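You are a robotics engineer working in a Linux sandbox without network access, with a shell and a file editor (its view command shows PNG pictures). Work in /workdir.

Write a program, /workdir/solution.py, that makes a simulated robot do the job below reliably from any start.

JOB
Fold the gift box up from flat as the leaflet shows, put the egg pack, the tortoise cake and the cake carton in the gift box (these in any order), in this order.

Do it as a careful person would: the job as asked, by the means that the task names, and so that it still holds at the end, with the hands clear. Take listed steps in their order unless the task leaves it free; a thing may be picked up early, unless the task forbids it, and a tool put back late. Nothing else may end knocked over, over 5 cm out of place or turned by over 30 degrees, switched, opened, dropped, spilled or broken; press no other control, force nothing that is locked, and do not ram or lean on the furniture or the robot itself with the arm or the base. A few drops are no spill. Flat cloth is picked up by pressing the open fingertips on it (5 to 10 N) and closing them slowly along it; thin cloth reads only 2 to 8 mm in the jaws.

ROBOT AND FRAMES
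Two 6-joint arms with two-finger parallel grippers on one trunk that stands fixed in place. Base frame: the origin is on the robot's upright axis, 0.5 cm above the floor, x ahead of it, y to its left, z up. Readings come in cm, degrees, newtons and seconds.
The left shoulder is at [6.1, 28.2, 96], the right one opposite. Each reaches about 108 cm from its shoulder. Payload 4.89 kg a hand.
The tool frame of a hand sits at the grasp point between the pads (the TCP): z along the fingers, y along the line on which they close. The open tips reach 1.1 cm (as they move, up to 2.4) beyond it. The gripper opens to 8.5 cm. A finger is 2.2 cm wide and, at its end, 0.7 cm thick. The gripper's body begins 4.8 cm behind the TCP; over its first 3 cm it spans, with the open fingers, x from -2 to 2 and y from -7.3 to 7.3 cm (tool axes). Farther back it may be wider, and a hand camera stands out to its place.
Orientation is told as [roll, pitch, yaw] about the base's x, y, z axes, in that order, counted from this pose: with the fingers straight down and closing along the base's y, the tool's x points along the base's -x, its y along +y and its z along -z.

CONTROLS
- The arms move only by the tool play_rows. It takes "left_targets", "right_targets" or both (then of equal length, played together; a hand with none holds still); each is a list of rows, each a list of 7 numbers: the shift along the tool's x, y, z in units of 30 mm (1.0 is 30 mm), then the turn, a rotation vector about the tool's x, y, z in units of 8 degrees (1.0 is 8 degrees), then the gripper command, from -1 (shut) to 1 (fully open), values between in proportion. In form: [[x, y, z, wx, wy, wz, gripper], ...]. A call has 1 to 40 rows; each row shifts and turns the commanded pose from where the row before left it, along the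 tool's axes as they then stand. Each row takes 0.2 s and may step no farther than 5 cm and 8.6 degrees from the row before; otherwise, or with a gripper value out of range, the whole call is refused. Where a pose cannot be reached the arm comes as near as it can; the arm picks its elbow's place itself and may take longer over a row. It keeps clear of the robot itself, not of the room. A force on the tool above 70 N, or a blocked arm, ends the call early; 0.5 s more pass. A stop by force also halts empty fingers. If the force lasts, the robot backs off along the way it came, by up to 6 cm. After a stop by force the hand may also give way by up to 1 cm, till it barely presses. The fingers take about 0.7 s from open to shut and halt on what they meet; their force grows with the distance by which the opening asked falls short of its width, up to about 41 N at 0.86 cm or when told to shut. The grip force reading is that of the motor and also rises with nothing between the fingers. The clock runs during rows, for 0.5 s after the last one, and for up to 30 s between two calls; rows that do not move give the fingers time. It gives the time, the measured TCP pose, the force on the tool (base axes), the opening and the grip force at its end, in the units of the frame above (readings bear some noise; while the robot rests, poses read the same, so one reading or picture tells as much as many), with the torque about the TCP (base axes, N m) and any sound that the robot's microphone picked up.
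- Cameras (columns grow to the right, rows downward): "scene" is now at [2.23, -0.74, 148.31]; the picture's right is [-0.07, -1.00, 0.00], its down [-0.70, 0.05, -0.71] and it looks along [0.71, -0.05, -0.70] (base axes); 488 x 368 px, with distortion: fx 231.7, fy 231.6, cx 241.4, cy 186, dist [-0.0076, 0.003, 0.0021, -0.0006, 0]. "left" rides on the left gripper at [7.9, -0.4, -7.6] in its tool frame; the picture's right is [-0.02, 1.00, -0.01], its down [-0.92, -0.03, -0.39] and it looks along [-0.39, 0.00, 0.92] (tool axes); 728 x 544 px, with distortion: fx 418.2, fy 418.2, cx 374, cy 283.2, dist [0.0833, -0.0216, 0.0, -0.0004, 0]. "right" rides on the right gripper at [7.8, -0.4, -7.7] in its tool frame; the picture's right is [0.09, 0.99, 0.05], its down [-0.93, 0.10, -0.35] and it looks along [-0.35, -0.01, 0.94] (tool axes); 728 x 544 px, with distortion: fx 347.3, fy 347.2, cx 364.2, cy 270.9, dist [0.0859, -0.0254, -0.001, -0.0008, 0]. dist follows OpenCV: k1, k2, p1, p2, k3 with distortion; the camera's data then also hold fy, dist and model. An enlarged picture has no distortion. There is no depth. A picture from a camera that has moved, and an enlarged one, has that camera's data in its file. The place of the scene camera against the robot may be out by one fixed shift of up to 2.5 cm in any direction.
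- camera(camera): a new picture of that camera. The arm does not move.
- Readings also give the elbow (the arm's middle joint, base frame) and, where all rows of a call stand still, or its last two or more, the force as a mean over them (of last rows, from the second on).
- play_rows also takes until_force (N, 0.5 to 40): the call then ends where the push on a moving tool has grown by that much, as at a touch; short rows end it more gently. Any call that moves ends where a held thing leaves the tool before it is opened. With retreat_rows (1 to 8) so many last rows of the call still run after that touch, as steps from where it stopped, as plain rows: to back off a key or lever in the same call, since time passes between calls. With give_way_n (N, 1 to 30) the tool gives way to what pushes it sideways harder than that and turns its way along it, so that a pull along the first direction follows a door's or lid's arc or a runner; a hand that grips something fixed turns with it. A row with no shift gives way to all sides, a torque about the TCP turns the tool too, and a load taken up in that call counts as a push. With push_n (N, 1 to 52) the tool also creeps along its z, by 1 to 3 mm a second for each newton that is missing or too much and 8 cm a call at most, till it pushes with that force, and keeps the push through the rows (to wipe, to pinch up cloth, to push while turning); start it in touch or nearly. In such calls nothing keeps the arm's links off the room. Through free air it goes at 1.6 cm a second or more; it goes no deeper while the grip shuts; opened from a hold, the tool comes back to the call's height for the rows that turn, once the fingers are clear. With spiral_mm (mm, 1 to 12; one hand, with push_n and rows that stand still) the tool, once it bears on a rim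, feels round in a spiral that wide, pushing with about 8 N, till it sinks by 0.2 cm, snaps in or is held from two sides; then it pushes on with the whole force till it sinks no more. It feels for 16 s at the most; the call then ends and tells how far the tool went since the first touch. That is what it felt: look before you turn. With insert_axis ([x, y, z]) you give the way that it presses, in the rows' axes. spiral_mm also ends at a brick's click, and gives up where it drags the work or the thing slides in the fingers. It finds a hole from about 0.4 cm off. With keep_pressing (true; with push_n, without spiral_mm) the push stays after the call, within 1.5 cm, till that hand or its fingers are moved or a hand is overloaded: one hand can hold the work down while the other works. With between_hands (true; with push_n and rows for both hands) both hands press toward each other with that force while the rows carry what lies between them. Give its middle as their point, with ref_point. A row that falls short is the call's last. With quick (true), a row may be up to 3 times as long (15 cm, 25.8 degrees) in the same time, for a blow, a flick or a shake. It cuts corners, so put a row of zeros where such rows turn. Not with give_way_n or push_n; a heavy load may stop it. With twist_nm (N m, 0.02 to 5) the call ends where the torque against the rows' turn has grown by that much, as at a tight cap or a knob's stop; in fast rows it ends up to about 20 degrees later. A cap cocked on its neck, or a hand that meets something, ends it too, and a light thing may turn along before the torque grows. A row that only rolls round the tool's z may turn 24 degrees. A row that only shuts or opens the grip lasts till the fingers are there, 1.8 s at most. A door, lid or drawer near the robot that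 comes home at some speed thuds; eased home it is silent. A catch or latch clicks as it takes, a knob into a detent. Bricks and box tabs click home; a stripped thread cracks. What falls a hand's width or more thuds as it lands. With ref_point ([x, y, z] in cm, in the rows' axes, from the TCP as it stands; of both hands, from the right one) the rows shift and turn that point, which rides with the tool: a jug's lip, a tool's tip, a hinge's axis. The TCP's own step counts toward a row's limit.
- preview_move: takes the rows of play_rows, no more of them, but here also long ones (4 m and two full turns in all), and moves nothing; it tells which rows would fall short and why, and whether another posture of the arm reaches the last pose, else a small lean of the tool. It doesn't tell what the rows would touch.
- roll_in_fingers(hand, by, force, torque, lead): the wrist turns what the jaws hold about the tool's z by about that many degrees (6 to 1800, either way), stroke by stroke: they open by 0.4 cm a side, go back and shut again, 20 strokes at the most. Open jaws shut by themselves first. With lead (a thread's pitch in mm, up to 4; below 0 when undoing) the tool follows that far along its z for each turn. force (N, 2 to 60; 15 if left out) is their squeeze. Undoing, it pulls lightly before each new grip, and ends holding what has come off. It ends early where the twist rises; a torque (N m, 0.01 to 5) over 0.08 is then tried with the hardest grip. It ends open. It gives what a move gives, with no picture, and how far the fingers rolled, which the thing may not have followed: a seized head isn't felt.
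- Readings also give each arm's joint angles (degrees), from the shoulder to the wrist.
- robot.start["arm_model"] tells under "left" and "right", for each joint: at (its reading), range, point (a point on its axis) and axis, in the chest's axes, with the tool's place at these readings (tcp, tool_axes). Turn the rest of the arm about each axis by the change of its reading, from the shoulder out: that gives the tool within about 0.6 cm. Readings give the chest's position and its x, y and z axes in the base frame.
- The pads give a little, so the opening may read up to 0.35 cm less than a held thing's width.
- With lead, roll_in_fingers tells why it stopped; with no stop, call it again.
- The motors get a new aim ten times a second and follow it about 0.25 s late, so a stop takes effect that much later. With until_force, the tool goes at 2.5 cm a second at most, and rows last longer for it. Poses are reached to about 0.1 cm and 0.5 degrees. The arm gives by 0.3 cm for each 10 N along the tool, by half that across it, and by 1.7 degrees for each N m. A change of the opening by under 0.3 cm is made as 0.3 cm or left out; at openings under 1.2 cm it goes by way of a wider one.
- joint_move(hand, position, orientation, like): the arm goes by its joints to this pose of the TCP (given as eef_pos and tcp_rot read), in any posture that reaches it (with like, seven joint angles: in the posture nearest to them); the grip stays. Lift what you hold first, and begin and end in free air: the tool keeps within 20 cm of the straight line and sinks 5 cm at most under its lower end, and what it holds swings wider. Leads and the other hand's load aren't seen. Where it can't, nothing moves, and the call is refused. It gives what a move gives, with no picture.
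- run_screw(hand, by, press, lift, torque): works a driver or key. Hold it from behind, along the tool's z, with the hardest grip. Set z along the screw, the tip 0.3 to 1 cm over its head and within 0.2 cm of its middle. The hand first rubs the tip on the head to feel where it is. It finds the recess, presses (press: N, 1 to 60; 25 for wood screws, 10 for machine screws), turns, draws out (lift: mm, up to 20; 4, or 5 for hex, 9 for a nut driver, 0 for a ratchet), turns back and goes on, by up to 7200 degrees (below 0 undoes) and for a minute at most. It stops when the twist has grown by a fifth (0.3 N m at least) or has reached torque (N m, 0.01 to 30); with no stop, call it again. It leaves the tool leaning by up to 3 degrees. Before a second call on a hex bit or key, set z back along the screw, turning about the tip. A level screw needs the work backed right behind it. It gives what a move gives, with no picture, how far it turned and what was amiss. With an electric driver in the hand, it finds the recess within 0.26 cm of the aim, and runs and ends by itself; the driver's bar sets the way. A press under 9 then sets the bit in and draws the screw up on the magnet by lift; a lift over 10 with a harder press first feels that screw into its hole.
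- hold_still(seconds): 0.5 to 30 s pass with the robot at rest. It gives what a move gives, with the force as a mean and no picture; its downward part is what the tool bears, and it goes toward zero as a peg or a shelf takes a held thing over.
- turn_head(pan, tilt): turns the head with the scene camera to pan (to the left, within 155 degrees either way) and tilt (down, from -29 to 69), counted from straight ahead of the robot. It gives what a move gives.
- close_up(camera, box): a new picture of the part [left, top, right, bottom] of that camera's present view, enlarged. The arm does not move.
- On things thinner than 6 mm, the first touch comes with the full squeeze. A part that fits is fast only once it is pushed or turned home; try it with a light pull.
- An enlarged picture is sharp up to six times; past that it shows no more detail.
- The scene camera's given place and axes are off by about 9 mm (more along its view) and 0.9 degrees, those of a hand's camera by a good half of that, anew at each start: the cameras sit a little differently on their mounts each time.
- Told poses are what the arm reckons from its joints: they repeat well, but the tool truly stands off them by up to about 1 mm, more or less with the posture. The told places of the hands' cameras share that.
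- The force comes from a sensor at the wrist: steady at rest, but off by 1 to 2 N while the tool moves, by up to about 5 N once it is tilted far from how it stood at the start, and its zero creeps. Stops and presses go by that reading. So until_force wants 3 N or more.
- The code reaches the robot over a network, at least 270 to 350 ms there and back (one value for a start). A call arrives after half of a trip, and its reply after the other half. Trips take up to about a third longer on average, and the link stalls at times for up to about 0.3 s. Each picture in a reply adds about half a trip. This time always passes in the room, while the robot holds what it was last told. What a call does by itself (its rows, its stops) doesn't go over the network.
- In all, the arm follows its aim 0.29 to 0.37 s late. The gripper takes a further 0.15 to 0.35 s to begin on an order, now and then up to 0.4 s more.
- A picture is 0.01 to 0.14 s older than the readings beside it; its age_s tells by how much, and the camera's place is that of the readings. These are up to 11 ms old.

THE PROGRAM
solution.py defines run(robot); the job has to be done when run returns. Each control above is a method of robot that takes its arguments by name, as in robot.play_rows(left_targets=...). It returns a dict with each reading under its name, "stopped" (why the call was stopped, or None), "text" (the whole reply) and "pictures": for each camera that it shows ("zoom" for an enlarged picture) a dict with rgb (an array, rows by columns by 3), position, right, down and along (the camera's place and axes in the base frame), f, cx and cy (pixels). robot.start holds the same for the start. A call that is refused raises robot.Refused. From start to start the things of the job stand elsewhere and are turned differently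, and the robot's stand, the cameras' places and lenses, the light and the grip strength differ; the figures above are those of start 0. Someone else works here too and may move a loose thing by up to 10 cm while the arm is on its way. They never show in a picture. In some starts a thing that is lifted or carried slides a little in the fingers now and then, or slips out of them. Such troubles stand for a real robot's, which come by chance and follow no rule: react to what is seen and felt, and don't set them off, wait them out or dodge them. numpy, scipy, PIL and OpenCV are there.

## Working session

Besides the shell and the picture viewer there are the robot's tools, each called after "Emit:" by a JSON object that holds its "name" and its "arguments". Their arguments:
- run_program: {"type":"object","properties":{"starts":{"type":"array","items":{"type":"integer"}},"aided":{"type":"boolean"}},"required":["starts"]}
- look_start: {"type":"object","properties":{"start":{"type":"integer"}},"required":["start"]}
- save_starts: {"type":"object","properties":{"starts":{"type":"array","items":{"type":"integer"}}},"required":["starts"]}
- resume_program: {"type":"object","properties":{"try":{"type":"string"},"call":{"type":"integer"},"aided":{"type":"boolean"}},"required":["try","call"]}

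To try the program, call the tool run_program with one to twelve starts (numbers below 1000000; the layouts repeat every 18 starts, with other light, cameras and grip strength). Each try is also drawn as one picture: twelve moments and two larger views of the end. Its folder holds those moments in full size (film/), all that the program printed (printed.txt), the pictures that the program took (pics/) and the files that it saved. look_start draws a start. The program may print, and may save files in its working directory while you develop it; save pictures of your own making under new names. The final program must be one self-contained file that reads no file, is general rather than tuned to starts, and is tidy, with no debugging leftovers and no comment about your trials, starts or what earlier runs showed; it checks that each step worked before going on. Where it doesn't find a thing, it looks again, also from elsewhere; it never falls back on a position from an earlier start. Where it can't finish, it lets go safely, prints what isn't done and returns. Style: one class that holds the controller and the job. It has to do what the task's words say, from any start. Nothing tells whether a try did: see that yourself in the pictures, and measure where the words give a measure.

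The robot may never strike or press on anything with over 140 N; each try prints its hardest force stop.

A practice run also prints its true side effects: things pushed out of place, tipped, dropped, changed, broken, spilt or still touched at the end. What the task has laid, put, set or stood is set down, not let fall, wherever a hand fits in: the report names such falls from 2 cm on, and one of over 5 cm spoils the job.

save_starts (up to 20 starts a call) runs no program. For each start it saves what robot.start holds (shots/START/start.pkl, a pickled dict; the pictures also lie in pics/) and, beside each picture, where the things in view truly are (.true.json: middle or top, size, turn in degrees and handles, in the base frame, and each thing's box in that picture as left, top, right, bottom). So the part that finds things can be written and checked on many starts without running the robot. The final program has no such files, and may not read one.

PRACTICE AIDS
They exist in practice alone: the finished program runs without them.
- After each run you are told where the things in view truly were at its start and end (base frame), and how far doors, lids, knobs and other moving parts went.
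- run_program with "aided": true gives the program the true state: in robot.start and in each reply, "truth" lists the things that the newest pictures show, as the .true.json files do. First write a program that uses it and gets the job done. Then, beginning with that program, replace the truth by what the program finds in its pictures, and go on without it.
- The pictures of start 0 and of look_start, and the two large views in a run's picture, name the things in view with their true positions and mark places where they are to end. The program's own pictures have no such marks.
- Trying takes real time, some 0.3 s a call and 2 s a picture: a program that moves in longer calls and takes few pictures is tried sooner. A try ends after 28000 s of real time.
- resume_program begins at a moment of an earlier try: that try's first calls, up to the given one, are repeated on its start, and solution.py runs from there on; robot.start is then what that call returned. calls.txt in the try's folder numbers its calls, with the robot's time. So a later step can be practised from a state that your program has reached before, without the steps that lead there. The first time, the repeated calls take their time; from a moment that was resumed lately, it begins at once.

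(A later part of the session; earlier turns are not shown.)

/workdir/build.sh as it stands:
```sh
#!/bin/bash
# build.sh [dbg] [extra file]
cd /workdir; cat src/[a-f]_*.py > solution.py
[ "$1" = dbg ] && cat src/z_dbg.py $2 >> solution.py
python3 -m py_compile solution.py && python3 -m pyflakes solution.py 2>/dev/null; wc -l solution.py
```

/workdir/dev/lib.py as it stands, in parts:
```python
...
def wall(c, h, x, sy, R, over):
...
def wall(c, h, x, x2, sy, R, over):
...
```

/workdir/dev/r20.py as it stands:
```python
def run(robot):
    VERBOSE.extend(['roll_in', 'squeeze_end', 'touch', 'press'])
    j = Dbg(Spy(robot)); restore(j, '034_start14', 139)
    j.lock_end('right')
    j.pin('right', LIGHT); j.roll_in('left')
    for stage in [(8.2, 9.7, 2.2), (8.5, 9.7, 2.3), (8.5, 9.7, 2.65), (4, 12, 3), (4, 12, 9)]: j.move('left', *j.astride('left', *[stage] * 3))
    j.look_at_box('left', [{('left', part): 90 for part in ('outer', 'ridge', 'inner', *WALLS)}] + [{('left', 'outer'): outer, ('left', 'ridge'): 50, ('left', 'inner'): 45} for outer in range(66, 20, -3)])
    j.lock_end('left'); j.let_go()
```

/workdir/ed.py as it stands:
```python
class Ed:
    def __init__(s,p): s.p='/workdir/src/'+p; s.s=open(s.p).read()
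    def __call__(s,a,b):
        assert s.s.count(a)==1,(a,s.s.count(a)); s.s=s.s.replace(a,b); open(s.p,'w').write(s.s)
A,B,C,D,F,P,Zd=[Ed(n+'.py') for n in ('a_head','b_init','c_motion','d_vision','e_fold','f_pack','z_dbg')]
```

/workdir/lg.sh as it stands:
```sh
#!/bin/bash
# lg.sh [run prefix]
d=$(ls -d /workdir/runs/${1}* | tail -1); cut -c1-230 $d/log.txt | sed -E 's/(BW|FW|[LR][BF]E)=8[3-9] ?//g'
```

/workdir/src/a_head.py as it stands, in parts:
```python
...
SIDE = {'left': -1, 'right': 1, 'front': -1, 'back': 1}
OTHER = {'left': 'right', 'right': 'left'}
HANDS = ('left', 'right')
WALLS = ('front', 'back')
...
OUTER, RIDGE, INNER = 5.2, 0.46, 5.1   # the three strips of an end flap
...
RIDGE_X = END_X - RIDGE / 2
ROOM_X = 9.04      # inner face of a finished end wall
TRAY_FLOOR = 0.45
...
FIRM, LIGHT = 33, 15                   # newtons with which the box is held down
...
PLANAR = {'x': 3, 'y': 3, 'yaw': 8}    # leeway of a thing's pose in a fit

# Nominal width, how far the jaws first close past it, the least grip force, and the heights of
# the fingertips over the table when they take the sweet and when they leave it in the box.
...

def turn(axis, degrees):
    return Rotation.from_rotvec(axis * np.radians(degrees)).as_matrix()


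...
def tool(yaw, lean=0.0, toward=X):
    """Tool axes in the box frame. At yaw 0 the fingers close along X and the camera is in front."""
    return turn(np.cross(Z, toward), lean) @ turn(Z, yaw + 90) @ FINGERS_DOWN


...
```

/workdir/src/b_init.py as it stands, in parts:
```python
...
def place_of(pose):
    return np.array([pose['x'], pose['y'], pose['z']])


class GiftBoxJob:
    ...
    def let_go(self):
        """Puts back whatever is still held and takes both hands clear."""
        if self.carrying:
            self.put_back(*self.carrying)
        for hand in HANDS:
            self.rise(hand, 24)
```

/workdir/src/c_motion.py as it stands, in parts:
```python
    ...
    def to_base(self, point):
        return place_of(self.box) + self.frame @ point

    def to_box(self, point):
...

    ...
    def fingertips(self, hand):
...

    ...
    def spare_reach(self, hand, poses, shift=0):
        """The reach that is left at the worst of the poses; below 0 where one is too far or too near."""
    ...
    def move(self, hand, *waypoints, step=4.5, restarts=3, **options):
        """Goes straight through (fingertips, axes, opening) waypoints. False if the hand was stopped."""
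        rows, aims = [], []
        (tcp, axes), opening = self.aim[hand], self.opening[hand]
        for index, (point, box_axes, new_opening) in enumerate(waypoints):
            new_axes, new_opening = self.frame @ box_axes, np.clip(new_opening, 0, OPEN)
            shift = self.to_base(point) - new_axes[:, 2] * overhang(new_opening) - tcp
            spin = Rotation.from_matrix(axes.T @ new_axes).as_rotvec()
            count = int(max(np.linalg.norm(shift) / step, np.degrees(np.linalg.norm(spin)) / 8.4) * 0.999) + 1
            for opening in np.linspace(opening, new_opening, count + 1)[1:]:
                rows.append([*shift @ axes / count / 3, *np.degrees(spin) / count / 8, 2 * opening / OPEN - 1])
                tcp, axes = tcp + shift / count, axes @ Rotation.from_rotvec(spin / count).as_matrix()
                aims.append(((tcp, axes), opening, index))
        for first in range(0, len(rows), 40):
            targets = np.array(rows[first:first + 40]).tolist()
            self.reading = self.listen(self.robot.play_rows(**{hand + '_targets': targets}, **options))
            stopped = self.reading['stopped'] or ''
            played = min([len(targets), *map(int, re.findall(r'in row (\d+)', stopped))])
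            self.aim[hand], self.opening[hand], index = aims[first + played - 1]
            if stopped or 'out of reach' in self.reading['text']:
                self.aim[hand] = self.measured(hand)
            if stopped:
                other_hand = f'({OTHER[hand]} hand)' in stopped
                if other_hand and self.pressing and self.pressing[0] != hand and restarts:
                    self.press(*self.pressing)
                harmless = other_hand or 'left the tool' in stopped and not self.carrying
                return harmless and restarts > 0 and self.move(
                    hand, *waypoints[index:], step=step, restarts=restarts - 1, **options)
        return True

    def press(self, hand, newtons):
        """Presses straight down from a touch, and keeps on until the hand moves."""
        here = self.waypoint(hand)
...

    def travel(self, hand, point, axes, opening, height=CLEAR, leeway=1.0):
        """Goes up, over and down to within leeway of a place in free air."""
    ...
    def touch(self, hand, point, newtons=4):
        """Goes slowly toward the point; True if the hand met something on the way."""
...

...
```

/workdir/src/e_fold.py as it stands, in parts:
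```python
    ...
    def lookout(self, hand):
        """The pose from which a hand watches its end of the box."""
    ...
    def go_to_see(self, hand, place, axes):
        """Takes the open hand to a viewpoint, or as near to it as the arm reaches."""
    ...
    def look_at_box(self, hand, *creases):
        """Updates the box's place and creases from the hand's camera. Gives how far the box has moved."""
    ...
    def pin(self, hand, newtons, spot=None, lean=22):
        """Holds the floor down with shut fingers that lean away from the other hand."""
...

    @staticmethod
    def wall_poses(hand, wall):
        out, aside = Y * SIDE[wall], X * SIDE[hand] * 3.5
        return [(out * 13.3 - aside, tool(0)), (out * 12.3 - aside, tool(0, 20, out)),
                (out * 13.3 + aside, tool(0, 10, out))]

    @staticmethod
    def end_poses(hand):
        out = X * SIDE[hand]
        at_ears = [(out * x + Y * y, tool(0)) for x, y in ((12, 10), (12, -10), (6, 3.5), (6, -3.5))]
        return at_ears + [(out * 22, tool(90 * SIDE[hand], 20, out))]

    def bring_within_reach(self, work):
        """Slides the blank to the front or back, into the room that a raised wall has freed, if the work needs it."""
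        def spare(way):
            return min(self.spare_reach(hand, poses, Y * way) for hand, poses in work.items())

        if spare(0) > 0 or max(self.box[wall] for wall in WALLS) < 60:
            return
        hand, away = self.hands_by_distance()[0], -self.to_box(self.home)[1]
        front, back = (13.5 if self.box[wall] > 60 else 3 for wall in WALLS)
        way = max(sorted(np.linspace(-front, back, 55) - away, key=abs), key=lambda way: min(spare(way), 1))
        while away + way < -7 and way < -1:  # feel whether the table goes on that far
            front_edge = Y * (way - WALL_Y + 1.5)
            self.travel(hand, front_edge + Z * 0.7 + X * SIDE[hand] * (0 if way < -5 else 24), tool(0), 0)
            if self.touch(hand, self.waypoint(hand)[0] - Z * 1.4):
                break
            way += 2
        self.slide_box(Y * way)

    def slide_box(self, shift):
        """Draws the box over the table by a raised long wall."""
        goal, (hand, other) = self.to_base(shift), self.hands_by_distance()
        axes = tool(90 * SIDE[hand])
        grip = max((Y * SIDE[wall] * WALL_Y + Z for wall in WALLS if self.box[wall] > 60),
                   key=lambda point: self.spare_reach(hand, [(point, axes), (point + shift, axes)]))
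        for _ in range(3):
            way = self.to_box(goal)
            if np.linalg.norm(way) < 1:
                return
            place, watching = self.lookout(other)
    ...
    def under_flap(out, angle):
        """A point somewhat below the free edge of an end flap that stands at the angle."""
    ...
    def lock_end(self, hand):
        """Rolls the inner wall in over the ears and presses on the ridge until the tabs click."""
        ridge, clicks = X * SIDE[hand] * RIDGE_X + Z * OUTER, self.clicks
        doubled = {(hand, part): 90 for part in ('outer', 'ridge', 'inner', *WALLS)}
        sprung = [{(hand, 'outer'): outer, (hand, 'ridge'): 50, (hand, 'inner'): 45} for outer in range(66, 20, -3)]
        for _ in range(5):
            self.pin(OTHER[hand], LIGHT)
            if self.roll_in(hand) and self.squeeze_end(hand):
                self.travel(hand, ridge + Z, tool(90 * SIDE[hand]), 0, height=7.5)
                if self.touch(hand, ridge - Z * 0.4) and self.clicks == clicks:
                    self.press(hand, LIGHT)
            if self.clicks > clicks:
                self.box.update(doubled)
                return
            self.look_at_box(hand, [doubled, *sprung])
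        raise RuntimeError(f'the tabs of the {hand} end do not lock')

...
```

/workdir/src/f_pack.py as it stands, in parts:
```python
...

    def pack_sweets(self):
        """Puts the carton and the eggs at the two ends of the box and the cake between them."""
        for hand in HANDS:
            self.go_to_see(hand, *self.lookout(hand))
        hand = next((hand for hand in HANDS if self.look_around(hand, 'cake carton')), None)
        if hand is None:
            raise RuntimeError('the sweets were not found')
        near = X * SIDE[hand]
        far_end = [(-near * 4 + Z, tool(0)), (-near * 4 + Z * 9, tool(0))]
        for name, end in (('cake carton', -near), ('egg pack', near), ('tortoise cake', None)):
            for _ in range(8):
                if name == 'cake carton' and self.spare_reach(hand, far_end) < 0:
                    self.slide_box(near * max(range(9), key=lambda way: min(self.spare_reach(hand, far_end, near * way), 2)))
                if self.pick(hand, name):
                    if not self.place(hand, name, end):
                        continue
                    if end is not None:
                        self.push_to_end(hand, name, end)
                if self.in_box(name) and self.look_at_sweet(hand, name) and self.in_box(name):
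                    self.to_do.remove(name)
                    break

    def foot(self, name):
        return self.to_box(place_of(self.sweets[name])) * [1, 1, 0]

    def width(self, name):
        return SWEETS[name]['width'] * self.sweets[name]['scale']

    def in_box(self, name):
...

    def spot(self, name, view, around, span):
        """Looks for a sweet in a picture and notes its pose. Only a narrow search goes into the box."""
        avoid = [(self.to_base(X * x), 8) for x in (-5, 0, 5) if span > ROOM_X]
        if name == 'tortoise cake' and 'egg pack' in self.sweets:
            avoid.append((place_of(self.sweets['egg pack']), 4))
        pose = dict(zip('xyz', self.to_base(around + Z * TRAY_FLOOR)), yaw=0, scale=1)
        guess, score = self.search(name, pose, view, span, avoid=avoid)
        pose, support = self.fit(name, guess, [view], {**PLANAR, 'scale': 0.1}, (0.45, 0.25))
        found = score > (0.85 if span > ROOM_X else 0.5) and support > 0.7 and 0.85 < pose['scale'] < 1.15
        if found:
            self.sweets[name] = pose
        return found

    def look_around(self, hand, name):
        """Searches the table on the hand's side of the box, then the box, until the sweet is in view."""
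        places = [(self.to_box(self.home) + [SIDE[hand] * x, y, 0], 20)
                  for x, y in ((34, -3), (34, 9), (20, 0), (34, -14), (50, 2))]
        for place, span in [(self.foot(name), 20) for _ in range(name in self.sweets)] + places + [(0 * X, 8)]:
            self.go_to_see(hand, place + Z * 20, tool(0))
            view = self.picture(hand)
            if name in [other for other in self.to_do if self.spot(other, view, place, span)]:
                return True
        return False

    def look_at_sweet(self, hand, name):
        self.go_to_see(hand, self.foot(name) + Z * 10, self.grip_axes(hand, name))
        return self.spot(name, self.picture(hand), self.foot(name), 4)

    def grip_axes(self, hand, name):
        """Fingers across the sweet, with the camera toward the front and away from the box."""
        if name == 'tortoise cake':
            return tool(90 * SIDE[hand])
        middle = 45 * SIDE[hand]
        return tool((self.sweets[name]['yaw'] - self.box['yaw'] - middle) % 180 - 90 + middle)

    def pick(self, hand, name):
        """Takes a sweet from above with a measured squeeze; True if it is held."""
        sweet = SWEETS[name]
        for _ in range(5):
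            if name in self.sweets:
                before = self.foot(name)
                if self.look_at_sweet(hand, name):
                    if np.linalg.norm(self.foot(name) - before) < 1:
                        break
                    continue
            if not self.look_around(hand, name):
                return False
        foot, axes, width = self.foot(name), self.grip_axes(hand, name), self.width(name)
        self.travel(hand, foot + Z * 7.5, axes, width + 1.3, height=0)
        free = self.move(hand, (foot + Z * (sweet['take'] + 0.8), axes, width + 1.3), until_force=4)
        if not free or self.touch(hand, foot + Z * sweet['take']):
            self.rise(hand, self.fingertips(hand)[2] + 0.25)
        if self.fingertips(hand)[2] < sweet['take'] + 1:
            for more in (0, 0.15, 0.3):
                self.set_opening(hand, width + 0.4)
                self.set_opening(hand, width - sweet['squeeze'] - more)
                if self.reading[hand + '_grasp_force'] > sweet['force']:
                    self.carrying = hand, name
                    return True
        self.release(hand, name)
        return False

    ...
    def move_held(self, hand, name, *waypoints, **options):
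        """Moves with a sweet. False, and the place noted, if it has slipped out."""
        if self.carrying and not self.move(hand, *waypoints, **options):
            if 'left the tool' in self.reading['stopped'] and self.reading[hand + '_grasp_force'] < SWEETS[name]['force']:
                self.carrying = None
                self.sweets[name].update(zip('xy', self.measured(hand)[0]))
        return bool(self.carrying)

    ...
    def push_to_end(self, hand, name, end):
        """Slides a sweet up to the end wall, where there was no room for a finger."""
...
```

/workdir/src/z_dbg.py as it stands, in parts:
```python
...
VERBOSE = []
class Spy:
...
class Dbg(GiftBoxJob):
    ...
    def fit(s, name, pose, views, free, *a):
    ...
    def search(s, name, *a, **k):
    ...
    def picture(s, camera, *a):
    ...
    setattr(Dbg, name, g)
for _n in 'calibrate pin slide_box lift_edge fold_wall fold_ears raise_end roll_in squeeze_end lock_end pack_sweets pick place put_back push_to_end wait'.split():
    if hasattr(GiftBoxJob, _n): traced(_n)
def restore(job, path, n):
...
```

```bash
cd /workdir && cat > e4.py <<'E'
from ed import *
s=P.s; i=s.index('    def pack_sweets'); k=s.index('    def foot')
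P(s[i:k],'''    def pack_sweets(self):
        """Puts the carton and the eggs at the two ends of the box and the cake between them."""
        hand = next((hand for hand in HANDS if self.look_around(hand, 'cake carton') or self.sweets), None)
        if hand is None:
            raise RuntimeError('the sweets were not found')
        near = X * SIDE[hand]
        far_end = [(-near * 4 + Z, tool(0)), (-near * 4 + Z * 9, tool(0))]
        if self.spare_reach(hand, far_end) < 0:
            way = max(range(9), key=lambda way: min(self.spare_reach(hand, far_end, near * way), 2))
            self.slide_box(near * way)
        for name, end in (('cake carton', -near), ('egg pack', near), ('tortoise cake', None)):
            if self.pack(hand, name, end):
                self.to_do.remove(name)

    def pack(self, hand, name, end):
        """Takes one sweet to the box, as often as it takes to see it there."""
        placed = False
        for _ in range(10):
            if not self.locate(hand, name):
                return False
            if placed and self.in_box(name):
                break
            placed = self.pick(hand, name) and self.place(hand, name, end)
            if placed and end is not None:
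                self.push_to_end(hand, name, end)
        return self.in_box(name)

''')
s=P.s; i=s.index('    def spot'); k=s.index('    def grip_axes')
P(s[i:k],'''    def spot(self, name, view, around, span):
        """Looks for a sweet in a picture and notes its pose. Only a narrow search goes into the box."""
        avoid = [(self.to_base(X * x), 8) for x in (-5, 0, 5) if span > ROOM_X]
        if name == 'tortoise cake' and 'egg pack' in self.sweets:
            avoid.append((place_of(self.sweets['egg pack']), 4))
        pose = dict(zip('xyz', self.to_base(around + Z * TRAY_FLOOR)), yaw=0, scale=1)
        turns = range(0, SWEETS[name]['symmetry'], 6)
        pose, score = self.search(name, pose, view, span, turns=turns, scales=(0.93, 1, 1.07), avoid=avoid)
        if name == 'cake carton':
            pose, score = self.search(name, pose, view, 1, turns=range(-5, 6), scales=np.arange(0.86, 1.15, 0.02))
            found = score > 0.82
        else:
            pose, support = self.fit(name, pose, [view], {**PLANAR, 'scale': 0.1}, (0.45, 0.25))
            found = score > (1 if span > ROOM_X else 0.5) and support > 0.7 and 0.85 < pose['scale'] < 1.15
        if not found or any(np.linalg.norm((place_of(pose) - place)[:2]) < radius for place, radius in avoid):
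            return False
        self.sweets[name] = pose
        return True

    def look_around(self, hand, name):
        """Searches the table on the hand's side of the box, then the box, until the sweet is in view."""
        places = [(self.to_box(self.home) + [SIDE[hand] * x, y, 0], 20)
                  for x, y in ((34, -3), (34, -14), (34, 9), (20, 0), (34, 20), (48, 2))]
        if name in self.sweets:
            places.insert(0, (self.foot(name), 20))
        self.go_to_see(OTHER[hand], *self.lookout(OTHER[hand]))
        for place, span in places + [(0 * X, 8)]:
            self.go_to_see(hand, place + Z * 20, tool(0))
            view = self.picture(hand)
            if name in [other for other in self.to_do if self.spot(other, view, place, span)]:
                return True
        return False

    def locate(self, hand, name):
        """Looks at a sweet from close above until it is where it was expected; False if it is nowhere."""
        searches = 0
        for _ in range(6):
            if name in self.sweets:
                expected = self.foot(name)
                for height, axes in ((10, self.grip_axes(hand, name)), (17, tool(0))):
                    self.go_to_see(hand, expected + Z * height, axes)
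                    seen = self.spot(name, self.picture(hand), expected, 4)
                    if seen:
                        break
                if seen and np.linalg.norm(self.foot(name) - expected) < 1:
                    break
                if seen:
                    continue
            if not self.look_around(hand, name):
                return False
            searches += 1
            if searches == 3:
                break
        return True

''')
s=P.s; i=s.index('    def locate'); k=s.index('    def grip_axes')
P(s[i:k],'''    def look_at_sweet(self, hand, name):
        """Looks from close above where a sweet is expected. Gives how far off it is, or None."""
        expected = self.foot(name)
        for height, axes in ((10, self.grip_axes(hand, name)), (17, tool(0))):
            self.go_to_see(hand, expected + Z * height, axes)
            if self.spot(name, self.picture(hand), expected, 4):
                return np.linalg.norm(self.foot(name) - expected)
        return None

    def locate(self, hand, name):
        """Looks until two pictures agree on where the sweet is; False if it is nowhere."""
        for _ in range(4):
            off = self.look_at_sweet(hand, name) if name in self.sweets else None
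            if off is None and not self.look_around(hand, name):
                return False
            if off is not None and off < 1:
                break
        return True

''')
s=P.s; i=s.index("        for _ in range(5):\n            if name in self.sweets:"); k=s.index("        foot, axes, width = ")
P(s[i:k],'')
P("self.fingertips(hand)[2] + 0.25)","self.fingertips(hand)[2] + 0.2)")
P("< sweet['take'] + 1:","< max(sweet['take'], 0.3) + 1:")
P("(sweet['take'] + 0.8)","(sweet['take'] + 1.2)")
P("(0, 0.15, 0.3)","(0, 0.15, 0.3, 0.45)")
s=A.s; i=s.index('# Nominal width'); k=s.index('def turn(')
A(s[i:k],'''# Nominal width, the turn after which it looks the same, how far the jaws first close past its width,
# the least grip force, and how low the fingertips go to take the sweet and to leave it in the box.
SWEETS = {
    'cake carton': {'width': 5.0, 'symmetry': 360, 'squeeze': 0.5, 'force': 5, 'take': 1.7, 'leave': 1.35},
    'egg pack': {'width': 5.05, 'symmetry': 180, 'squeeze': 0.5, 'force': 5, 'take': 1.6, 'leave': 1.25},
    'tortoise cake': {'width': 5.2, 'symmetry': 1, 'squeeze': 0.45, 'force': 1.4, 'take': -0.15, 'leave': 0.35},
}


''')
P("self.reading[hand + '_grasp_force'] < SWEETS[name]['force']:","self.reading[hand + '_grasp_force'] < SWEETS[name]['force'] / 2:")
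C('''                other_hand = f'({OTHER[hand]} hand)' in stopped
                if other_hand and self.pressing and self.pressing[0] != hand and restarts:
                    self.press(*self.pressing)
                harmless = other_hand or 'left the tool' in stopped and not self.carrying
''','''                holder = OTHER[hand] in (self.pressing or ()) and f'({OTHER[hand]} hand)' in stopped
                holder = holder and 'other arm' not in stopped
                if holder and restarts:
                    self.press(*self.pressing)
                harmless = holder or 'left the tool' in stopped and not self.carrying
''')
Zd("pack_sweets pick","pack_sweets locate pick")
E
python3 e4.py
sed -i 's/\[(8.2, 9.7, 2.2), (8.5, 9.7, 2.3), (8.5, 9.7, 2.65), (4, 12, 3), (4, 12, 9)\]/[(8.2, 9.7, 2.2), (7.4, 9.8, 2), (6.4, 9.8, 3.2), (6, 10.5, 4.5), (6, 12, 6), (6, 14, 9), (6, 14, 12)]/; s/j.lock_end(.left.); j.let_go()/j.lock_end("left"); j.to_do.remove("gift box"); VERBOSE.clear(); j.pack_sweets(); j.let_go()/' dev/r20.py; ./build.sh dbg dev/r20.py
```

```text
1070 solution.py
```

Emit:
{"name": "resume_program", "arguments": {"try": "034_start14", "call": 138, "aided": true}}

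```text
start 14: the simulator could not run this start; take another
```

```bash
cd /workdir && ./lg.sh 039 | sed -E 's/[LR][BF]E=9[01] //g; s/LIW=[56] LOW=(3[89]|4[01]) LWT=[5-8] //; s/RIW=(89|9[01]) ROW=(89|90) RWT=(8[89]|90)$/Rok/; s/  +/ /g' | cut -c1-130 | awk '$1>162' | grep -vE 'search|locate@'
```

```text
164 372 mv (-8.6,-0.1,5.6) w 5.51 0.0 F (-1,1,2) LIW=17 LOW=90 LWT=71 Rok
165 376 mv (-8.8,-0.0,1.9) w 1.84 0.7 F (1,1,2) LIW=55 LOW=90 LWT=104 Rok
165 376 roll_in@162 left -> True | LIW=55 LOW=90 LWT=104 Rok
174 390 fit gift box left err=(-0.10,0.12,0.05) yaw+0.2 q=0.80 front=86.78 back=87.49 outer=52.37 inner=36.54
174 390 pin@174 right -> None | LIW=29 LOW=51 LWT=57 Rok
```

```bash
cd /workdir && ls runs/039* | head -20; tail -3 runs/039*/log.txt | cut -c1-200; cat runs/039*/printed.txt 2>/dev/null | tail; df -h . | tail -1; du -sh runs
```

```text
at139.pkl
at140.pkl
at143.pkl
at154.pkl
at162.pkl
at174.pkl
log.txt
pic162.pkl
pic174.pkl
pics
printed.txt
solution.py
165  376 roll_in@162 left -> True | BW=87 FW=87 LBE=90 LFE=90 LIW=55 LOW=90 LWT=104 RBE=90 RFE=90 RIW=90 ROW=89 RWT=89
174  390      fit gift box left err=(-0.10,0.12,0.05) yaw+0.2 q=0.80 front=86.78 back=87.49 outer=52.37 inner=36.54
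174  390 pin@174 right -> None | BW=87 FW=87 LBE=86 LFE=86 LIW=29 LOW=51 LWT=57 RBE=90 RFE=90 RIW=90 ROW=89 RWT=89
/dev/vda        252G  2.5G   79G   4% /
991M	runs
```

Emit:
{"name": "resume_program", "arguments": {"try": "034_start14", "call": 138, "aided": true}}

```text
start 14: the program crashed; ended at 514 s after 89 calls; force stops 0; side effects: month box is still touched; picture: runs/040_start14/film.png
truly, at the start (base frame, cm): gift box middle [45.5, -13.2, 73.2], turned -87.0 degrees; egg pack middle [51.8, 21.6, 76.2], turned 121.0 degrees; gift box inside top [45.9, -13.2, 73.3], turned -87.0 degrees; tortoise cake middle [42.9, 22.1, 74.9], turned -36.0 degrees; cake carton middle [34.1, 20.7, 75.3], turned 17.0 degrees; gift box back wall middle [54.4, -12.7, 73.2], turned to 0.0 degrees (shut 90.0, open 0.0); gift box right back ear middle [54.9, -24.9, 73.2], turned to 0.0 degrees (shut 90.0, open 0.0); gift box right outer wall middle [46.1, -25.4, 73.2], turned to 0.0 degrees (shut 90.0, open 0.0); gift box right wall top middle [46.3, -28.2, 73.2], turned to 0.0 degrees (shut 90.0, open 0.0); gift box right inner wall middle [46.4, -31.0, 73.2], turned to 0.0 degrees (shut 90.0, open 0.0); gift box left back ear middle [53.6, -0.6, 73.2], turned to 0.0 degrees (shut 90.0, open 0.0); gift box front wall middle [36.5, -13.7, 73.2], turned to 0.0 degrees (shut 90.0, open 0.0); gift box leaflet middle [79.0, -7.7, 86.4], turned -83.0 degrees; gift box right front ear middle [37.3, -25.8, 73.2], turned to 0.0 degrees (shut 90.0, open 0.0); gift box left outer wall middle [44.8, -1.0, 73.2], turned to 0.0 degrees (shut 90.0, open 0.0); gift box left wall top middle [44.7, 1.8, 73.2], turned to 0.0 degrees (shut 90.0, open 0.0)
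truly, at the end (base frame, cm): gift box middle [45.8, -14.3, 73.2], turned -87.0 degrees; egg pack middle [51.8, 21.6, 76.2], turned 121.0 degrees; gift box inside top [46.2, -14.3, 73.3], turned -87.0 degrees; tortoise cake middle [42.9, 22.1, 74.9], turned -36.0 degrees; cake carton middle [34.1, 20.7, 75.3], turned 17.0 degrees; gift box right inner wall middle [46.3, -23.4, 75.9], turned to 90.1 degrees (shut 90.0, open 0.0); gift box right outer wall middle [46.3, -23.9, 75.9], turned to 89.4 degrees (shut 90.0, open 0.0); gift box right wall top middle [46.3, -23.7, 78.4], turned to 89.1 degrees (shut 90.0, open 0.0); gift box right back ear middle [50.0, -23.5, 75.8], turned to 89.5 degrees (shut 90.0, open 0.0); gift box right front ear middle [42.7, -23.8, 75.8], turned to 89.5 degrees (shut 90.0, open 0.0); gift box back wall middle [52.3, -14.0, 75.8], turned to 87.5 degrees (shut 90.0, open 0.0); gift box front wall middle [39.4, -14.6, 75.8], turned to 87.5 degrees (shut 90.0, open 0.0); gift box left inner wall middle [45.3, -3.8, 79.2], turned to 36.5 degrees (shut 90.0, open 0.0); gift box left wall top middle [45.2, -1.6, 77.5], turned to 57.2 degrees (shut 90.0, open 0.0); gift box left front ear middle [41.7, -5.0, 75.8], turned to 85.8 degrees (shut 90.0, open 0.0); gift box left outer wall middle [45.3, -3.1, 75.3], turned to 51.5 degrees (shut 90.0, open 0.0)
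truly, parts that move: gift box back wall turns from 90 (shut) to 0 (open) degrees: 0 at the start, 0 to 154.1 on the way, 87.5 at the end; gift box right back ear turns from 90 (shut) to 0 (open) degrees: 0 at the start, -46.6 to 145.2 on the way, 89.5 at the end; gift box right outer wall turns from 90 (shut) to 0 (open) degrees: 0 at the start, 0 to 90.8 on the way, 89.4 at the end; gift box right wall top turns from 90 (shut) to 0 (open) degrees: 0 at the start, 0 to 101.5 on the way, 89.1 at the end; gift box right inner wall turns from 90 (shut) to 0 (open) degrees: 0 at the start, 0 to 107.3 on the way, 90.1 at the end; gift box left back ear turns from 90 (shut) to 0 (open) degrees: 0 at the start, -46.6 to 144.7 on the way, 85.8 at the end; gift box front wall turns from 90 (shut) to 0 (open) degrees: 0 at the start, 0 to 152.3 on the way, 87.5 at the end; gift box right front ear turns from 90 (shut) to 0 (open) degrees: 0 at the start, -38.9 to 143.5 on the way, 89.5 at the end
Traceback (most recent call last):
  File "solution.py", line 1070, in run
    j.lock_end("left"); j.to_do.remove("gift box"); VERBOSE.clear(); j.pack_sweets(); j.let_go()
    ~~~~~~~~~~^^^^^^^^
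  File "solution.py", line 1053, in g
    r = f(s, *a, **k)
  File "solution.py", line 788, in lock_end
    raise RuntimeError(f'the tabs of the {hand} end do not lock')
RuntimeError: the tabs of the left end do not lock
```

```bash
cd /workdir && ./lg.sh 04 | sed -E 's/[LR][BF]E=9[01] //g; s/LIW=[56] LOW=(3[89]|4[01]) LWT=[5-8] //; s/RIW=(89|9[01]) ROW=(89|90) RWT=(8[89]|90)$/Rok/; s/  +/ /g' | cut -c1-130 | awk '$1>172' | grep -vE 'search|locate@'
```

```text
173 388 mv (9.3,-0.0,3.1) w 0.65 42.5 F (-1,1,-0) RIW=107 ROW=90 RWT=74
174 389 mv (9.3,-0.0,3.1) w 0.65 43.0 F (0,-6,20) RIW=106 ROW=90 RWT=74
174 389 !! off right squeeze_end aim (9.4,-0.0,2.3) by (-0.0,-0.0,0.8) F (0,-6,20)
175 391 mv (9.3,-0.0,2.0) w 1.92 0.0 F (-0,-1,-0) RIW=101 ROW=90 RWT=78
175 391 squeeze_end@167 right -> True | RIW=101 ROW=90 RWT=78
177 397 !! heard click, click
177 397 mv (9.3,0.0,5.5) w 0.0 34.9 F (0,-1,-0) Rok
177 397 lock_end@139 right -> None | Rok
182 408 mv (3.8,0.1,0.6) w 0.0 32.9 F (0,-0,-0) Rok
183 410 mv (3.8,0.1,0.6) w 0.0 32.9 F (-1,-1,14) Rok
185 412 fit gift box left err=(-0.01,0.17,0.05) yaw+0.1 q=0.85 front=86.16 back=88.01 outer=41.59 inner=7.80
185 412 pin@177 right -> None | Rok
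187 423 mv (-8.7,0.0,5.6) w 5.51 0.1 F (0,1,2) LIW=16 LOW=90 LWT=71 Rok
188 426 !! STOP stopped in row 13 (left hand): the held thing left the tool; the commanded pose is now the measured one
189 427 mv (-8.8,-0.0,1.9) w 1.84 0.9 F (1,1,1) LIW=56 LOW=90 LWT=103 Rok
189 427 roll_in@185 left -> True | LIW=56 LOW=90 LWT=103 Rok
190 430 !! STOP stopped in row 3 (left hand): the held thing left the tool; the commanded pose is now the measured one
199 443 fit gift box left err=(-0.08,0.17,0.05) yaw+0.3 q=0.82 front=86.43 back=88.00 outer=52.19 inner=40.58
199 443 pin@199 right -> None | LIW=35 LOW=52 LWT=57 Rok
201 451 mv (-10.3,-0.0,5.7) w 5.75 0.0 F (0,1,0) LIW=39 LOW=69 LWT=67 Rok
202 453 mv (-9.7,0.0,5.0) w 4.89 2.3 F (1,-1,8) LIW=64 LOW=69 LWT=51 Rok
202 453 roll_in@199 left -> False | LIW=64 LOW=69 LWT=51 Rok
205 458 fit gift box left err=(-0.06,0.16,0.05) yaw+0.2 q=0.81 front=86.64 back=87.93 outer=52.15 inner=40.48
205 458 pin@205 right -> None | LIW=35 LOW=69 LWT=57 Rok
207 465 mv (-10.4,0.1,5.7) w 5.83 0.1 F (-0,0,1) LIW=39 LOW=68 LWT=67 Rok
208 467 mv (-9.3,0.1,4.9) w 4.89 1.9 F (1,-1,7) LIW=63 LOW=70 LWT=52 Rok
208 467 roll_in@205 left -> False | LIW=63 LOW=70 LWT=52 Rok
210 471 fit gift box left err=(-0.07,0.17,0.05) yaw+0.2 q=0.81 front=86.67 back=88.07 outer=52.31 inner=41.16
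210 471 pin@210 right -> None | LIW=36 LOW=70 LWT=57 Rok
212 478 mv (-10.6,-0.0,5.6) w 5.83 0.1 F (0,0,1) LIW=40 LOW=69 LWT=68 Rok
213 480 mv (-9.9,0.0,5.0) w 5.16 2.3 F (2,-1,8) LIW=63 LOW=70 LWT=52 Rok
213 480 roll_in@210 left -> False | LIW=63 LOW=70 LWT=52 Rok
216 486 fit gift box left err=(-0.09,0.18,0.05) yaw+0.2 q=0.82 front=86.83 back=88.08 outer=52.39 inner=41.68
216 486 pin@216 right -> None | LIW=36 LOW=70 LWT=57 Rok
218 492 mv (-10.3,-0.0,5.8) w 5.75 0.1 F (0,1,1) LIW=40 LOW=67 LWT=67 Rok
219 495 mv (-9.5,-0.0,5.0) w 4.83 1.8 F (2,-1,9) LIW=65 LOW=68 LWT=50 Rok
219 495 roll_in@216 left -> False | LIW=65 LOW=68 LWT=50 Rok
222 500 fit gift box left err=(-0.13,0.14,0.05) yaw+0.2 q=0.80 front=86.83 back=88.20 outer=52.73 inner=41.52
222 500 pin@222 right -> None | LIW=36 LOW=68 LWT=57 Rok
224 507 mv (-10.5,0.0,5.8) w 5.83 0.2 F (0,0,0) LIW=40 LOW=66 LWT=67 Rok
225 509 mv (-9.4,0.0,4.9) w 4.91 2.5 F (2,-2,8) LIW=64 LOW=68 LWT=52 Rok
225 509 roll_in@222 left -> False | LIW=64 LOW=68 LWT=52 Rok
228 514 fit gift box left err=(-0.06,0.16,0.05) yaw+0.3 q=0.81 front=86.89 back=88.21 outer=52.08 inner=41.08
```

```bash
cd /workdir && for r in 039 040; do ./lg.sh $r | sed -E 's/[LR][BF]E=9[01] //g; s/LIW=[56] LOW=(3[789]|4[01]) LWT=[5-8] //; s/  +/ /g' | cut -c1-130 | awk '$1>143 && $1<160' | grep -vE '!! off|^15[6-9].*mv \(3'; done
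```

```text
144 327 mv (8.9,0.0,2.0) w 1.67 2.0 F (-4,0,-1) RIW=63 ROW=89 RWT=100
145 330 mv (9.1,0.0,2.1) w 1.49 14.9 F (-4,0,-0) RIW=72 ROW=89 RWT=94
146 332 !! STOP stopped in row 5 (right hand): the held thing left the tool; the commanded pose is now the measured one
147 333 mv (9.1,0.0,2.6) w 1.16 0.5 F (1,-0,-0) RIW=96 ROW=90 RWT=83
148 336 mv (9.3,-0.0,2.6) w 0.84 0.0 F (-0,-1,-0) RIW=96 ROW=90 RWT=84
149 338 mv (9.3,-0.0,3.0) w 0.84 0.1 F (0,-0,-1) RIW=95 ROW=90 RWT=84
150 339 mv (9.4,0.0,3.0) w 0.65 42.8 F (-1,-0,-0) RIW=95 ROW=90 RWT=86
151 341 mv (9.4,0.0,3.0) w 0.65 42.4 F (1,-5,20) RIW=94 ROW=90 RWT=86
152 343 mv (9.4,-0.0,1.8) w 1.92 0.1 F (-1,-1,-0) RIW=93 ROW=89 RWT=86
152 343 squeeze_end@143 right -> True | RIW=93 ROW=89 RWT=86
154 348 !! heard click, click
154 348 mv (9.4,-0.0,5.4) w 0.0 32.5 F (0,-0,0) RIW=90 ROW=89 RWT=89
154 348 lock_end@139 right -> None | RIW=90 ROW=89 RWT=89
144 328 mv (9.0,0.0,2.1) w 1.67 2.9 F (-6,0,-2) RIW=63 ROW=89 RWT=100
145 329 mv (9.1,0.0,2.2) w 1.43 14.4 F (-5,0,0) RIW=72 ROW=89 RWT=94
146 332 mv (9.1,0.0,2.5) w 1.32 6.9 F (-4,-0,-3) RIW=81 ROW=89 RWT=87
147 334 mv (9.3,0.1,2.5) w 1.05 10.0 F (-5,-1,-3) RIW=96 ROW=89 RWT=77
148 336 !! STOP stopped in row 5 (right hand): the held thing left the tool; the commanded pose is now the measured one
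149 338 mv (9.3,0.0,2.9) w 0.81 0.8 F (2,0,-0) RIW=106 ROW=90 RWT=73
150 340 mv (9.4,-0.0,3.0) w 0.65 43.0 F (1,1,-0) RIW=107 ROW=90 RWT=73
151 341 mv (9.4,-0.0,3.0) w 0.65 43.3 F (2,-5,21) RIW=107 ROW=90 RWT=73
152 343 mv (9.4,-0.0,1.9) w 1.92 0.1 F (0,-1,-0) RIW=105 ROW=90 RWT=73
152 343 squeeze_end@143 right -> True | RIW=105 ROW=90 RWT=73
154 348 mv (9.3,0.0,5.5) w 0.0 32.9 F (0,-1,0) RIW=105 ROW=90 RWT=73
155 350 mv (9.3,0.0,5.5) w 0.0 32.9 F (-2,-4,13) RIW=105 ROW=90 RWT=74
157 352 fit gift box right err=(0.08,0.28,0.05) yaw+0.2 q=0.77 front=84.46 back=87.86 outer=55.20 inner=44.65
```

```bash
cd /workdir && cat > e3.py <<'E'
from ed import *
s=F.s; i=s.index('    @staticmethod\n    def astride')
F(s[i:],'''    @staticmethod
    def astride(hand, inner, outer, height, lean=0):
        """The waypoint that has one finger inside and one outside an end wall, so far from the box's middle."""
        out = X * SIDE[hand]
        return out * (inner + outer) / 2 + Z * height, tool(0, lean, out), outer - inner

    def lock_end(self, hand):
        """Rolls the inner wall in over the ears and presses on the ridge until the tabs click."""
        ridge, clicks = X * SIDE[hand] * RIDGE_X + Z * OUTER, self.clicks
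        rolled = {(hand, part): 90 for part in ('outer', 'ridge', 'inner', *WALLS)}
        straight = [{(hand, 'outer'): outer, (hand, 'ridge'): 0, (hand, 'inner'): 10} for outer in range(48, 9, -3)]
        for attempt in range(6):
            self.pin(OTHER[hand], LIGHT)
            if self.roll_in(hand) and self.squeeze_end(hand):
                self.travel(hand, ridge + Z, tool(90 * SIDE[hand]), 0, height=7.5)
                self.touch(hand, ridge - Z * (0.5 + 0.15 * attempt), 6 + 4 * attempt)
            if self.clicks > clicks:
                self.box.update(rolled)
                return
            self.look_at_box(hand, [rolled, *straight])
        raise RuntimeError(f'the tabs of the {hand} end do not lock')

    def roll_in(self, hand):
        """One finger bends the inner wall down into the box while the other backs the outer wall."""
        if self.box[hand, 'ridge']:  # rolled before: the outer finger goes lower, to stand the wall up again
            over, down = [(16, 20, 5, 26), (6.2, 10.2, 5, 26)], [(6, 9.95, 4.6, 13)]
        else:
            arc = [(*self.under_flap(X, angle), min((angle - 28) / 6, 5.5)) for angle in range(28, 95, 6)]
            over = [(x + 1.3, x + 1.3 + opening, z) for x, _, z, opening in arc]
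            over, down = over + [(8, 13.5, 8), (6.5, 12, 6.8), (6, 11.5, 5.6)], [(6, 11.3, 4.5)]
        down += [(6, 9.8, 4.2), (6.4, 9.8, 3.2), (7.4, 9.8, 2), (7.9, 9.75, 1.95)]
        over, down = ([self.astride(hand, *station) for station in path] for path in (over, down))
        self.travel(hand, *over[0])
        return self.move(hand, *over[1:], step=1.2) and self.move(hand, *down, step=0.4, until_force=15)

    def squeeze_end(self, hand):
        """Squeezes the two walls together; True if they then lie against each other."""
        def jaws(*stations):
            for station in stations:
                self.move(hand, *[self.astride(hand, *station)] * 3, step=0.15)

        shut, apart = (RIDGE_X, RIDGE_X), (RIDGE_X - 0.8, RIDGE_X + 0.8)
        for _ in range(4):
            # Rising helps the tabs along the floor.
            jaws((8.2, 9.7, 2.2), (8.5, 9.7, 2.3), (8.5, 9.7, 2.65), (8.85, 9.7, 2.65), (8.85, 9.7, 3), (*shut, 3))
            if 0.3 < self.reading[hand + '_grip_width'] < 0.85:
                # Each release is a chance for the tabs to sink into their slots.
                jaws((*apart, 2.6), (*apart, 2.1), (*shut, 2.05), (*apart, 1.7), (*shut, 1.65), (*apart, 1.4))
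                return True
            jaws((7.9, 9.75, 2.8), (7.9, 9.75, 1.9))
        return False
''')
E
python3 e3.py
cat > dev/r20.py <<'E'
def run(robot):
    VERBOSE.extend(['roll_in', 'jaws', 'touch', 'press'])
    j = Dbg(Spy(robot)); restore(j, '034_start14', 139)
    j.lock_end('right')
    j.pin('right', LIGHT); j.roll_in('left'); hand = 'left'
    for stage in [(8.2, 9.7, 2.2), (7.4, 9.8, 2), (6.4, 9.8, 3.2), (6, 10.5, 4.5), (6, 12, 6), (6, 14, 9), (6, 14, 12)]: j.move('left', *[j.astride('left', *stage)] * 3)
    j.look_at_box('left', [{('left', part): 90 for part in ('outer', 'ridge', 'inner', *WALLS)}] + [{(hand, 'outer'): outer, (hand, 'ridge'): 0, (hand, 'inner'): 10} for outer in range(48, 9, -3)])
    j.lock_end("left"); j.to_do.remove("gift box"); VERBOSE.clear(); j.pack_sweets(); j.let_go()
E
./build.sh dbg dev/r20.py
```

```text
1069 solution.py
```

Emit:
{"name": "resume_program", "arguments": {"try": "034_start14", "call": 138, "aided": true}}

```text
start 14: the program crashed; ended at 498 s after 82 calls; force stops 0; side effects: month box is still touched; picture: runs/041_start14/film.png
truly, at the start (base frame, cm): gift box middle [45.5, -13.2, 73.2], turned -87.0 degrees; egg pack middle [51.8, 21.6, 76.2], turned 121.0 degrees; gift box inside top [45.9, -13.2, 73.3], turned -87.0 degrees; tortoise cake middle [42.9, 22.1, 74.9], turned -36.0 degrees; cake carton middle [34.1, 20.7, 75.3], turned 17.0 degrees; gift box back wall middle [54.4, -12.7, 73.2], turned to 0.0 degrees (shut 90.0, open 0.0); gift box right back ear middle [54.9, -24.9, 73.2], turned to 0.0 degrees (shut 90.0, open 0.0); gift box right outer wall middle [46.1, -25.4, 73.2], turned to 0.0 degrees (shut 90.0, open 0.0); gift box right wall top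 middle [46.3, -28.2, 73.2], turned to 0.0 degrees (shut 90.0, open 0.0); gift box right inner wall middle [46.4, -31.0, 73.2], turned to 0.0 degrees (shut 90.0, open 0.0); gift box left back ear middle [53.6, -0.6, 73.2], turned to 0.0 degrees (shut 90.0, open 0.0); gift box front wall middle [36.5, -13.7, 73.2], turned to 0.0 degrees (shut 90.0, open 0.0); gift box leaflet middle [79.0, -7.7, 86.4], turned -83.0 degrees; gift box right front ear middle [37.3, -25.8, 73.2], turned to 0.0 degrees (shut 90.0, open 0.0); gift box left outer wall middle [44.8, -1.0, 73.2], turned to 0.0 degrees (shut 90.0, open 0.0); gift box left wall top middle [44.7, 1.8, 73.2], turned to 0.0 degrees (shut 90.0, open 0.0)
truly, at the end (base frame, cm): gift box middle [46.0, -14.3, 73.2], turned -87.0 degrees; egg pack middle [51.8, 21.6, 76.2], turned 121.0 degrees; gift box inside top [46.4, -14.3, 73.3], turned -87.0 degrees; tortoise cake middle [42.9, 22.1, 74.9], turned -36.0 degrees; cake carton middle [34.1, 20.7, 75.3], turned 17.0 degrees; gift box right inner wall middle [46.5, -23.4, 75.9], turned to 89.3 degrees (shut 90.0, open 0.0); gift box right outer wall middle [46.6, -23.9, 75.9], turned to 89.5 degrees (shut 90.0, open 0.0); gift box right wall top middle [46.5, -23.7, 78.4], turned to 89.9 degrees (shut 90.0, open 0.0); gift box back wall middle [52.3, -14.0, 75.9], turned to 90.0 degrees (shut 90.0, open 0.0); gift box front wall middle [39.7, -14.7, 75.9], turned to 89.9 degrees (shut 90.0, open 0.0); gift box right back ear middle [50.1, -23.5, 75.7], turned to 89.6 degrees (shut 90.0, open 0.0); gift box right front ear middle [43.0, -23.9, 75.7], turned to 89.6 degrees (shut 90.0, open 0.0); gift box left inner wall middle [45.4, -3.9, 79.0], turned to 50.6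 degrees (shut 90.0, open 0.0); gift box left front ear middle [41.9, -5.1, 75.7], turned to 87.7 degrees (shut 90.0, open 0.0); gift box left wall top middle [45.3, -1.6, 77.6], turned to 49.0 degrees (shut 90.0, open 0.0); gift box left outer wall middle [45.3, -3.1, 75.3], turned to 51.4 degrees (shut 90.0, open 0.0)
truly, parts that move: gift box back wall turns from 90 (shut) to 0 (open) degrees: 0 at the start, 0 to 90 on the way, 90 at the end; gift box right back ear turns from 90 (shut) to 0 (open) degrees: 0 at the start, 0 to 94.7 on the way, 89.6 at the end; gift box right outer wall turns from 90 (shut) to 0 (open) degrees: 0 at the start, 0 to 90.8 on the way, 89.5 at the end; gift box right wall top turns from 90 (shut) to 0 (open) degrees: 0 at the start, 0 to 102.7 on the way, 89.9 at the end; gift box right inner wall turns from 90 (shut) to 0 (open) degrees: 0 at the start, 0 to 106.9 on the way, 89.3 at the end; gift box left back ear turns from 90 (shut) to 0 (open) degrees: 0 at the start, 0 to 106 on the way, 86.9 at the end; gift box front wall turns from 90 (shut) to 0 (open) degrees: 0 at the start, 0 to 89.9 on the way, 89.9 at the end; gift box right front ear turns from 90 (shut) to 0 (open) degrees: 0 at the start, 0 to 93.6 on the way, 89.6 at the end
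Traceback (most recent call last):
  File "solution.py", line 1069, in run
    j.lock_end("left"); j.to_do.remove("gift box"); VERBOSE.clear(); j.pack_sweets(); j.let_go()
    ~~~~~~~~~~^^^^^^^^
  File "solution.py", line 1052, in g
    r = f(s, *a, **k)
  File "solution.py", line 788, in lock_end
    raise RuntimeError(f'the tabs of the {hand} end do not lock')
RuntimeError: the tabs of the left end do not lock
```

```bash
cd /workdir && ./lg.sh 041 | sed -E 's/[LR][BF]E=9[01] //g; s/LIW=[56] LOW=(3[6789]|4[01]) LWT=[5-8] //; s/RIW=(89|9[01]) ROW=(89|90) RWT=(8[89]|90)$/Rok/; s/  +/ /g; s/ err=/ /; s/ -> None//' | cut -c1-105 | awk '$1>149' | grep -vE 'search|locate@|fit gift|pin@|roll_in@|squeeze_end@|mv \(3'
```

```text
150 340 mv (9.4,-0.0,3.0) w 0.65 27.9 F (-0,-0,-0) RIW=107 ROW=90 RWT=73
151 342 mv (9.4,0.0,2.6) w 1.59 0.1 F (0,-1,-0) RIW=106 ROW=90 RWT=73
152 344 mv (9.4,-0.0,2.1) w 1.59 0.1 F (-0,-0,0) RIW=106 ROW=90 RWT=73
153 346 mv (9.4,-0.0,2.1) w 0.65 42.9 F (1,-1,-1) RIW=105 ROW=90 RWT=75
154 348 mv (9.4,-0.1,1.8) w 1.57 0.0 F (0,-1,-0) RIW=101 ROW=90 RWT=78
155 350 mv (9.4,0.1,1.7) w 0.65 42.8 F (-0,-2,0) RIW=101 ROW=90 RWT=80
156 351 mv (9.4,-0.0,1.4) w 1.59 0.0 F (0,-1,-0) RIW=99 ROW=90 RWT=80
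158 357 !! heard click, click
158 357 mv (9.4,-0.0,5.4) w 0.0 32.3 F (1,-1,0) Rok
158 357 lock_end@139 right | Rok
168 381 mv (-8.8,-0.0,5.7) w 5.48 0.1 F (-1,1,1) LIW=17 LOW=90 LWT=70 Rok
169 385 !! STOP stopped in row 13 (left hand): the held thing left the tool; the commanded pose is now th
170 386 mv (-8.8,-0.0,2.1) w 1.67 1.7 F (1,1,3) LIW=57 LOW=90 LWT=104 Rok
171 388 !! STOP stopped in row 3 (left hand): the held thing left the tool; the commanded pose is now the
192 425 mv (-8.1,-0.0,5.0) w 4.0 0.1 F (-1,-2,2) LIW=35 LOW=69 LWT=65 Rok
193 427 mv (-7.6,0.1,5.0) w 2.59 0.0 F (0,-1,5) LIW=62 LOW=78 LWT=56 Rok
197 438 mv (-8.2,-0.1,4.8) w 3.97 0.0 F (-2,-2,2) LIW=44 LOW=64 LWT=64 Rok
198 440 mv (-7.8,-0.0,5.0) w 2.81 4.8 F (-1,-0,6) LBE=106 LIW=68 LOW=74 LWT=48 Rok
203 452 mv (-8.1,-0.1,5.0) w 4.05 0.2 F (-1,-2,2) LIW=45 LOW=62 LWT=60 Rok
204 454 mv (-7.7,0.1,4.9) w 3.51 1.3 F (-0,-0,3) LFE=97 LIW=64 LOW=71 LWT=51 Rok
208 465 mv (-8.1,-0.0,4.9) w 4.0 0.1 F (-2,-2,2) LIW=49 LOW=63 LWT=58 Rok
209 467 mv (-7.7,-0.0,4.9) w 2.97 6.0 F (1,-1,3) LIW=70 LOW=75 LWT=47 Rok
213 478 mv (-8.2,-0.0,4.8) w 4.05 0.0 F (-1,-2,2) LIW=51 LOW=65 LWT=56 Rok
214 480 mv (-7.7,0.0,4.9) w 3.4 0.8 F (1,-1,3) BW=90 FW=90 LIW=66 LOW=72 LWT=50 Rok
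218 492 mv (-8.2,0.0,4.8) w 4.05 0.0 F (-2,-2,2) BW=90 FW=90 LIW=52 LOW=65 LWT=54 Rok
219 494 mv (-7.7,0.1,5.0) w 2.59 2.0 F (-0,-1,5) BW=90 FW=90 LFE=95 LIW=73 LOW=76 LWT=45 Rok
```

```bash
cd /workdir && python3 - <<'E'
from ed import *
F('''        if self.box[hand, 'ridge']:  # rolled before: the outer finger goes lower, to stand the wall up again
            over, down = [(16, 20, 5, 26), (6.2, 10.2, 5, 26)], [(6, 9.95, 4.6, 13)]
''','''        if self.box[hand, 'ridge']:  # already curled: the outer finger dips to stand the wall up again
            over = [(15.5, 21.3, 5.8), (7.5, 13.3, 5.8)]
            down = [(7.3, 13.1, 4.7, 22), (6, 10, 4.95, 22), (6, 9.85, 4.5, 11)]
''')
E
./build.sh dbg dev/r20.py
```

```text
1070 solution.py
```

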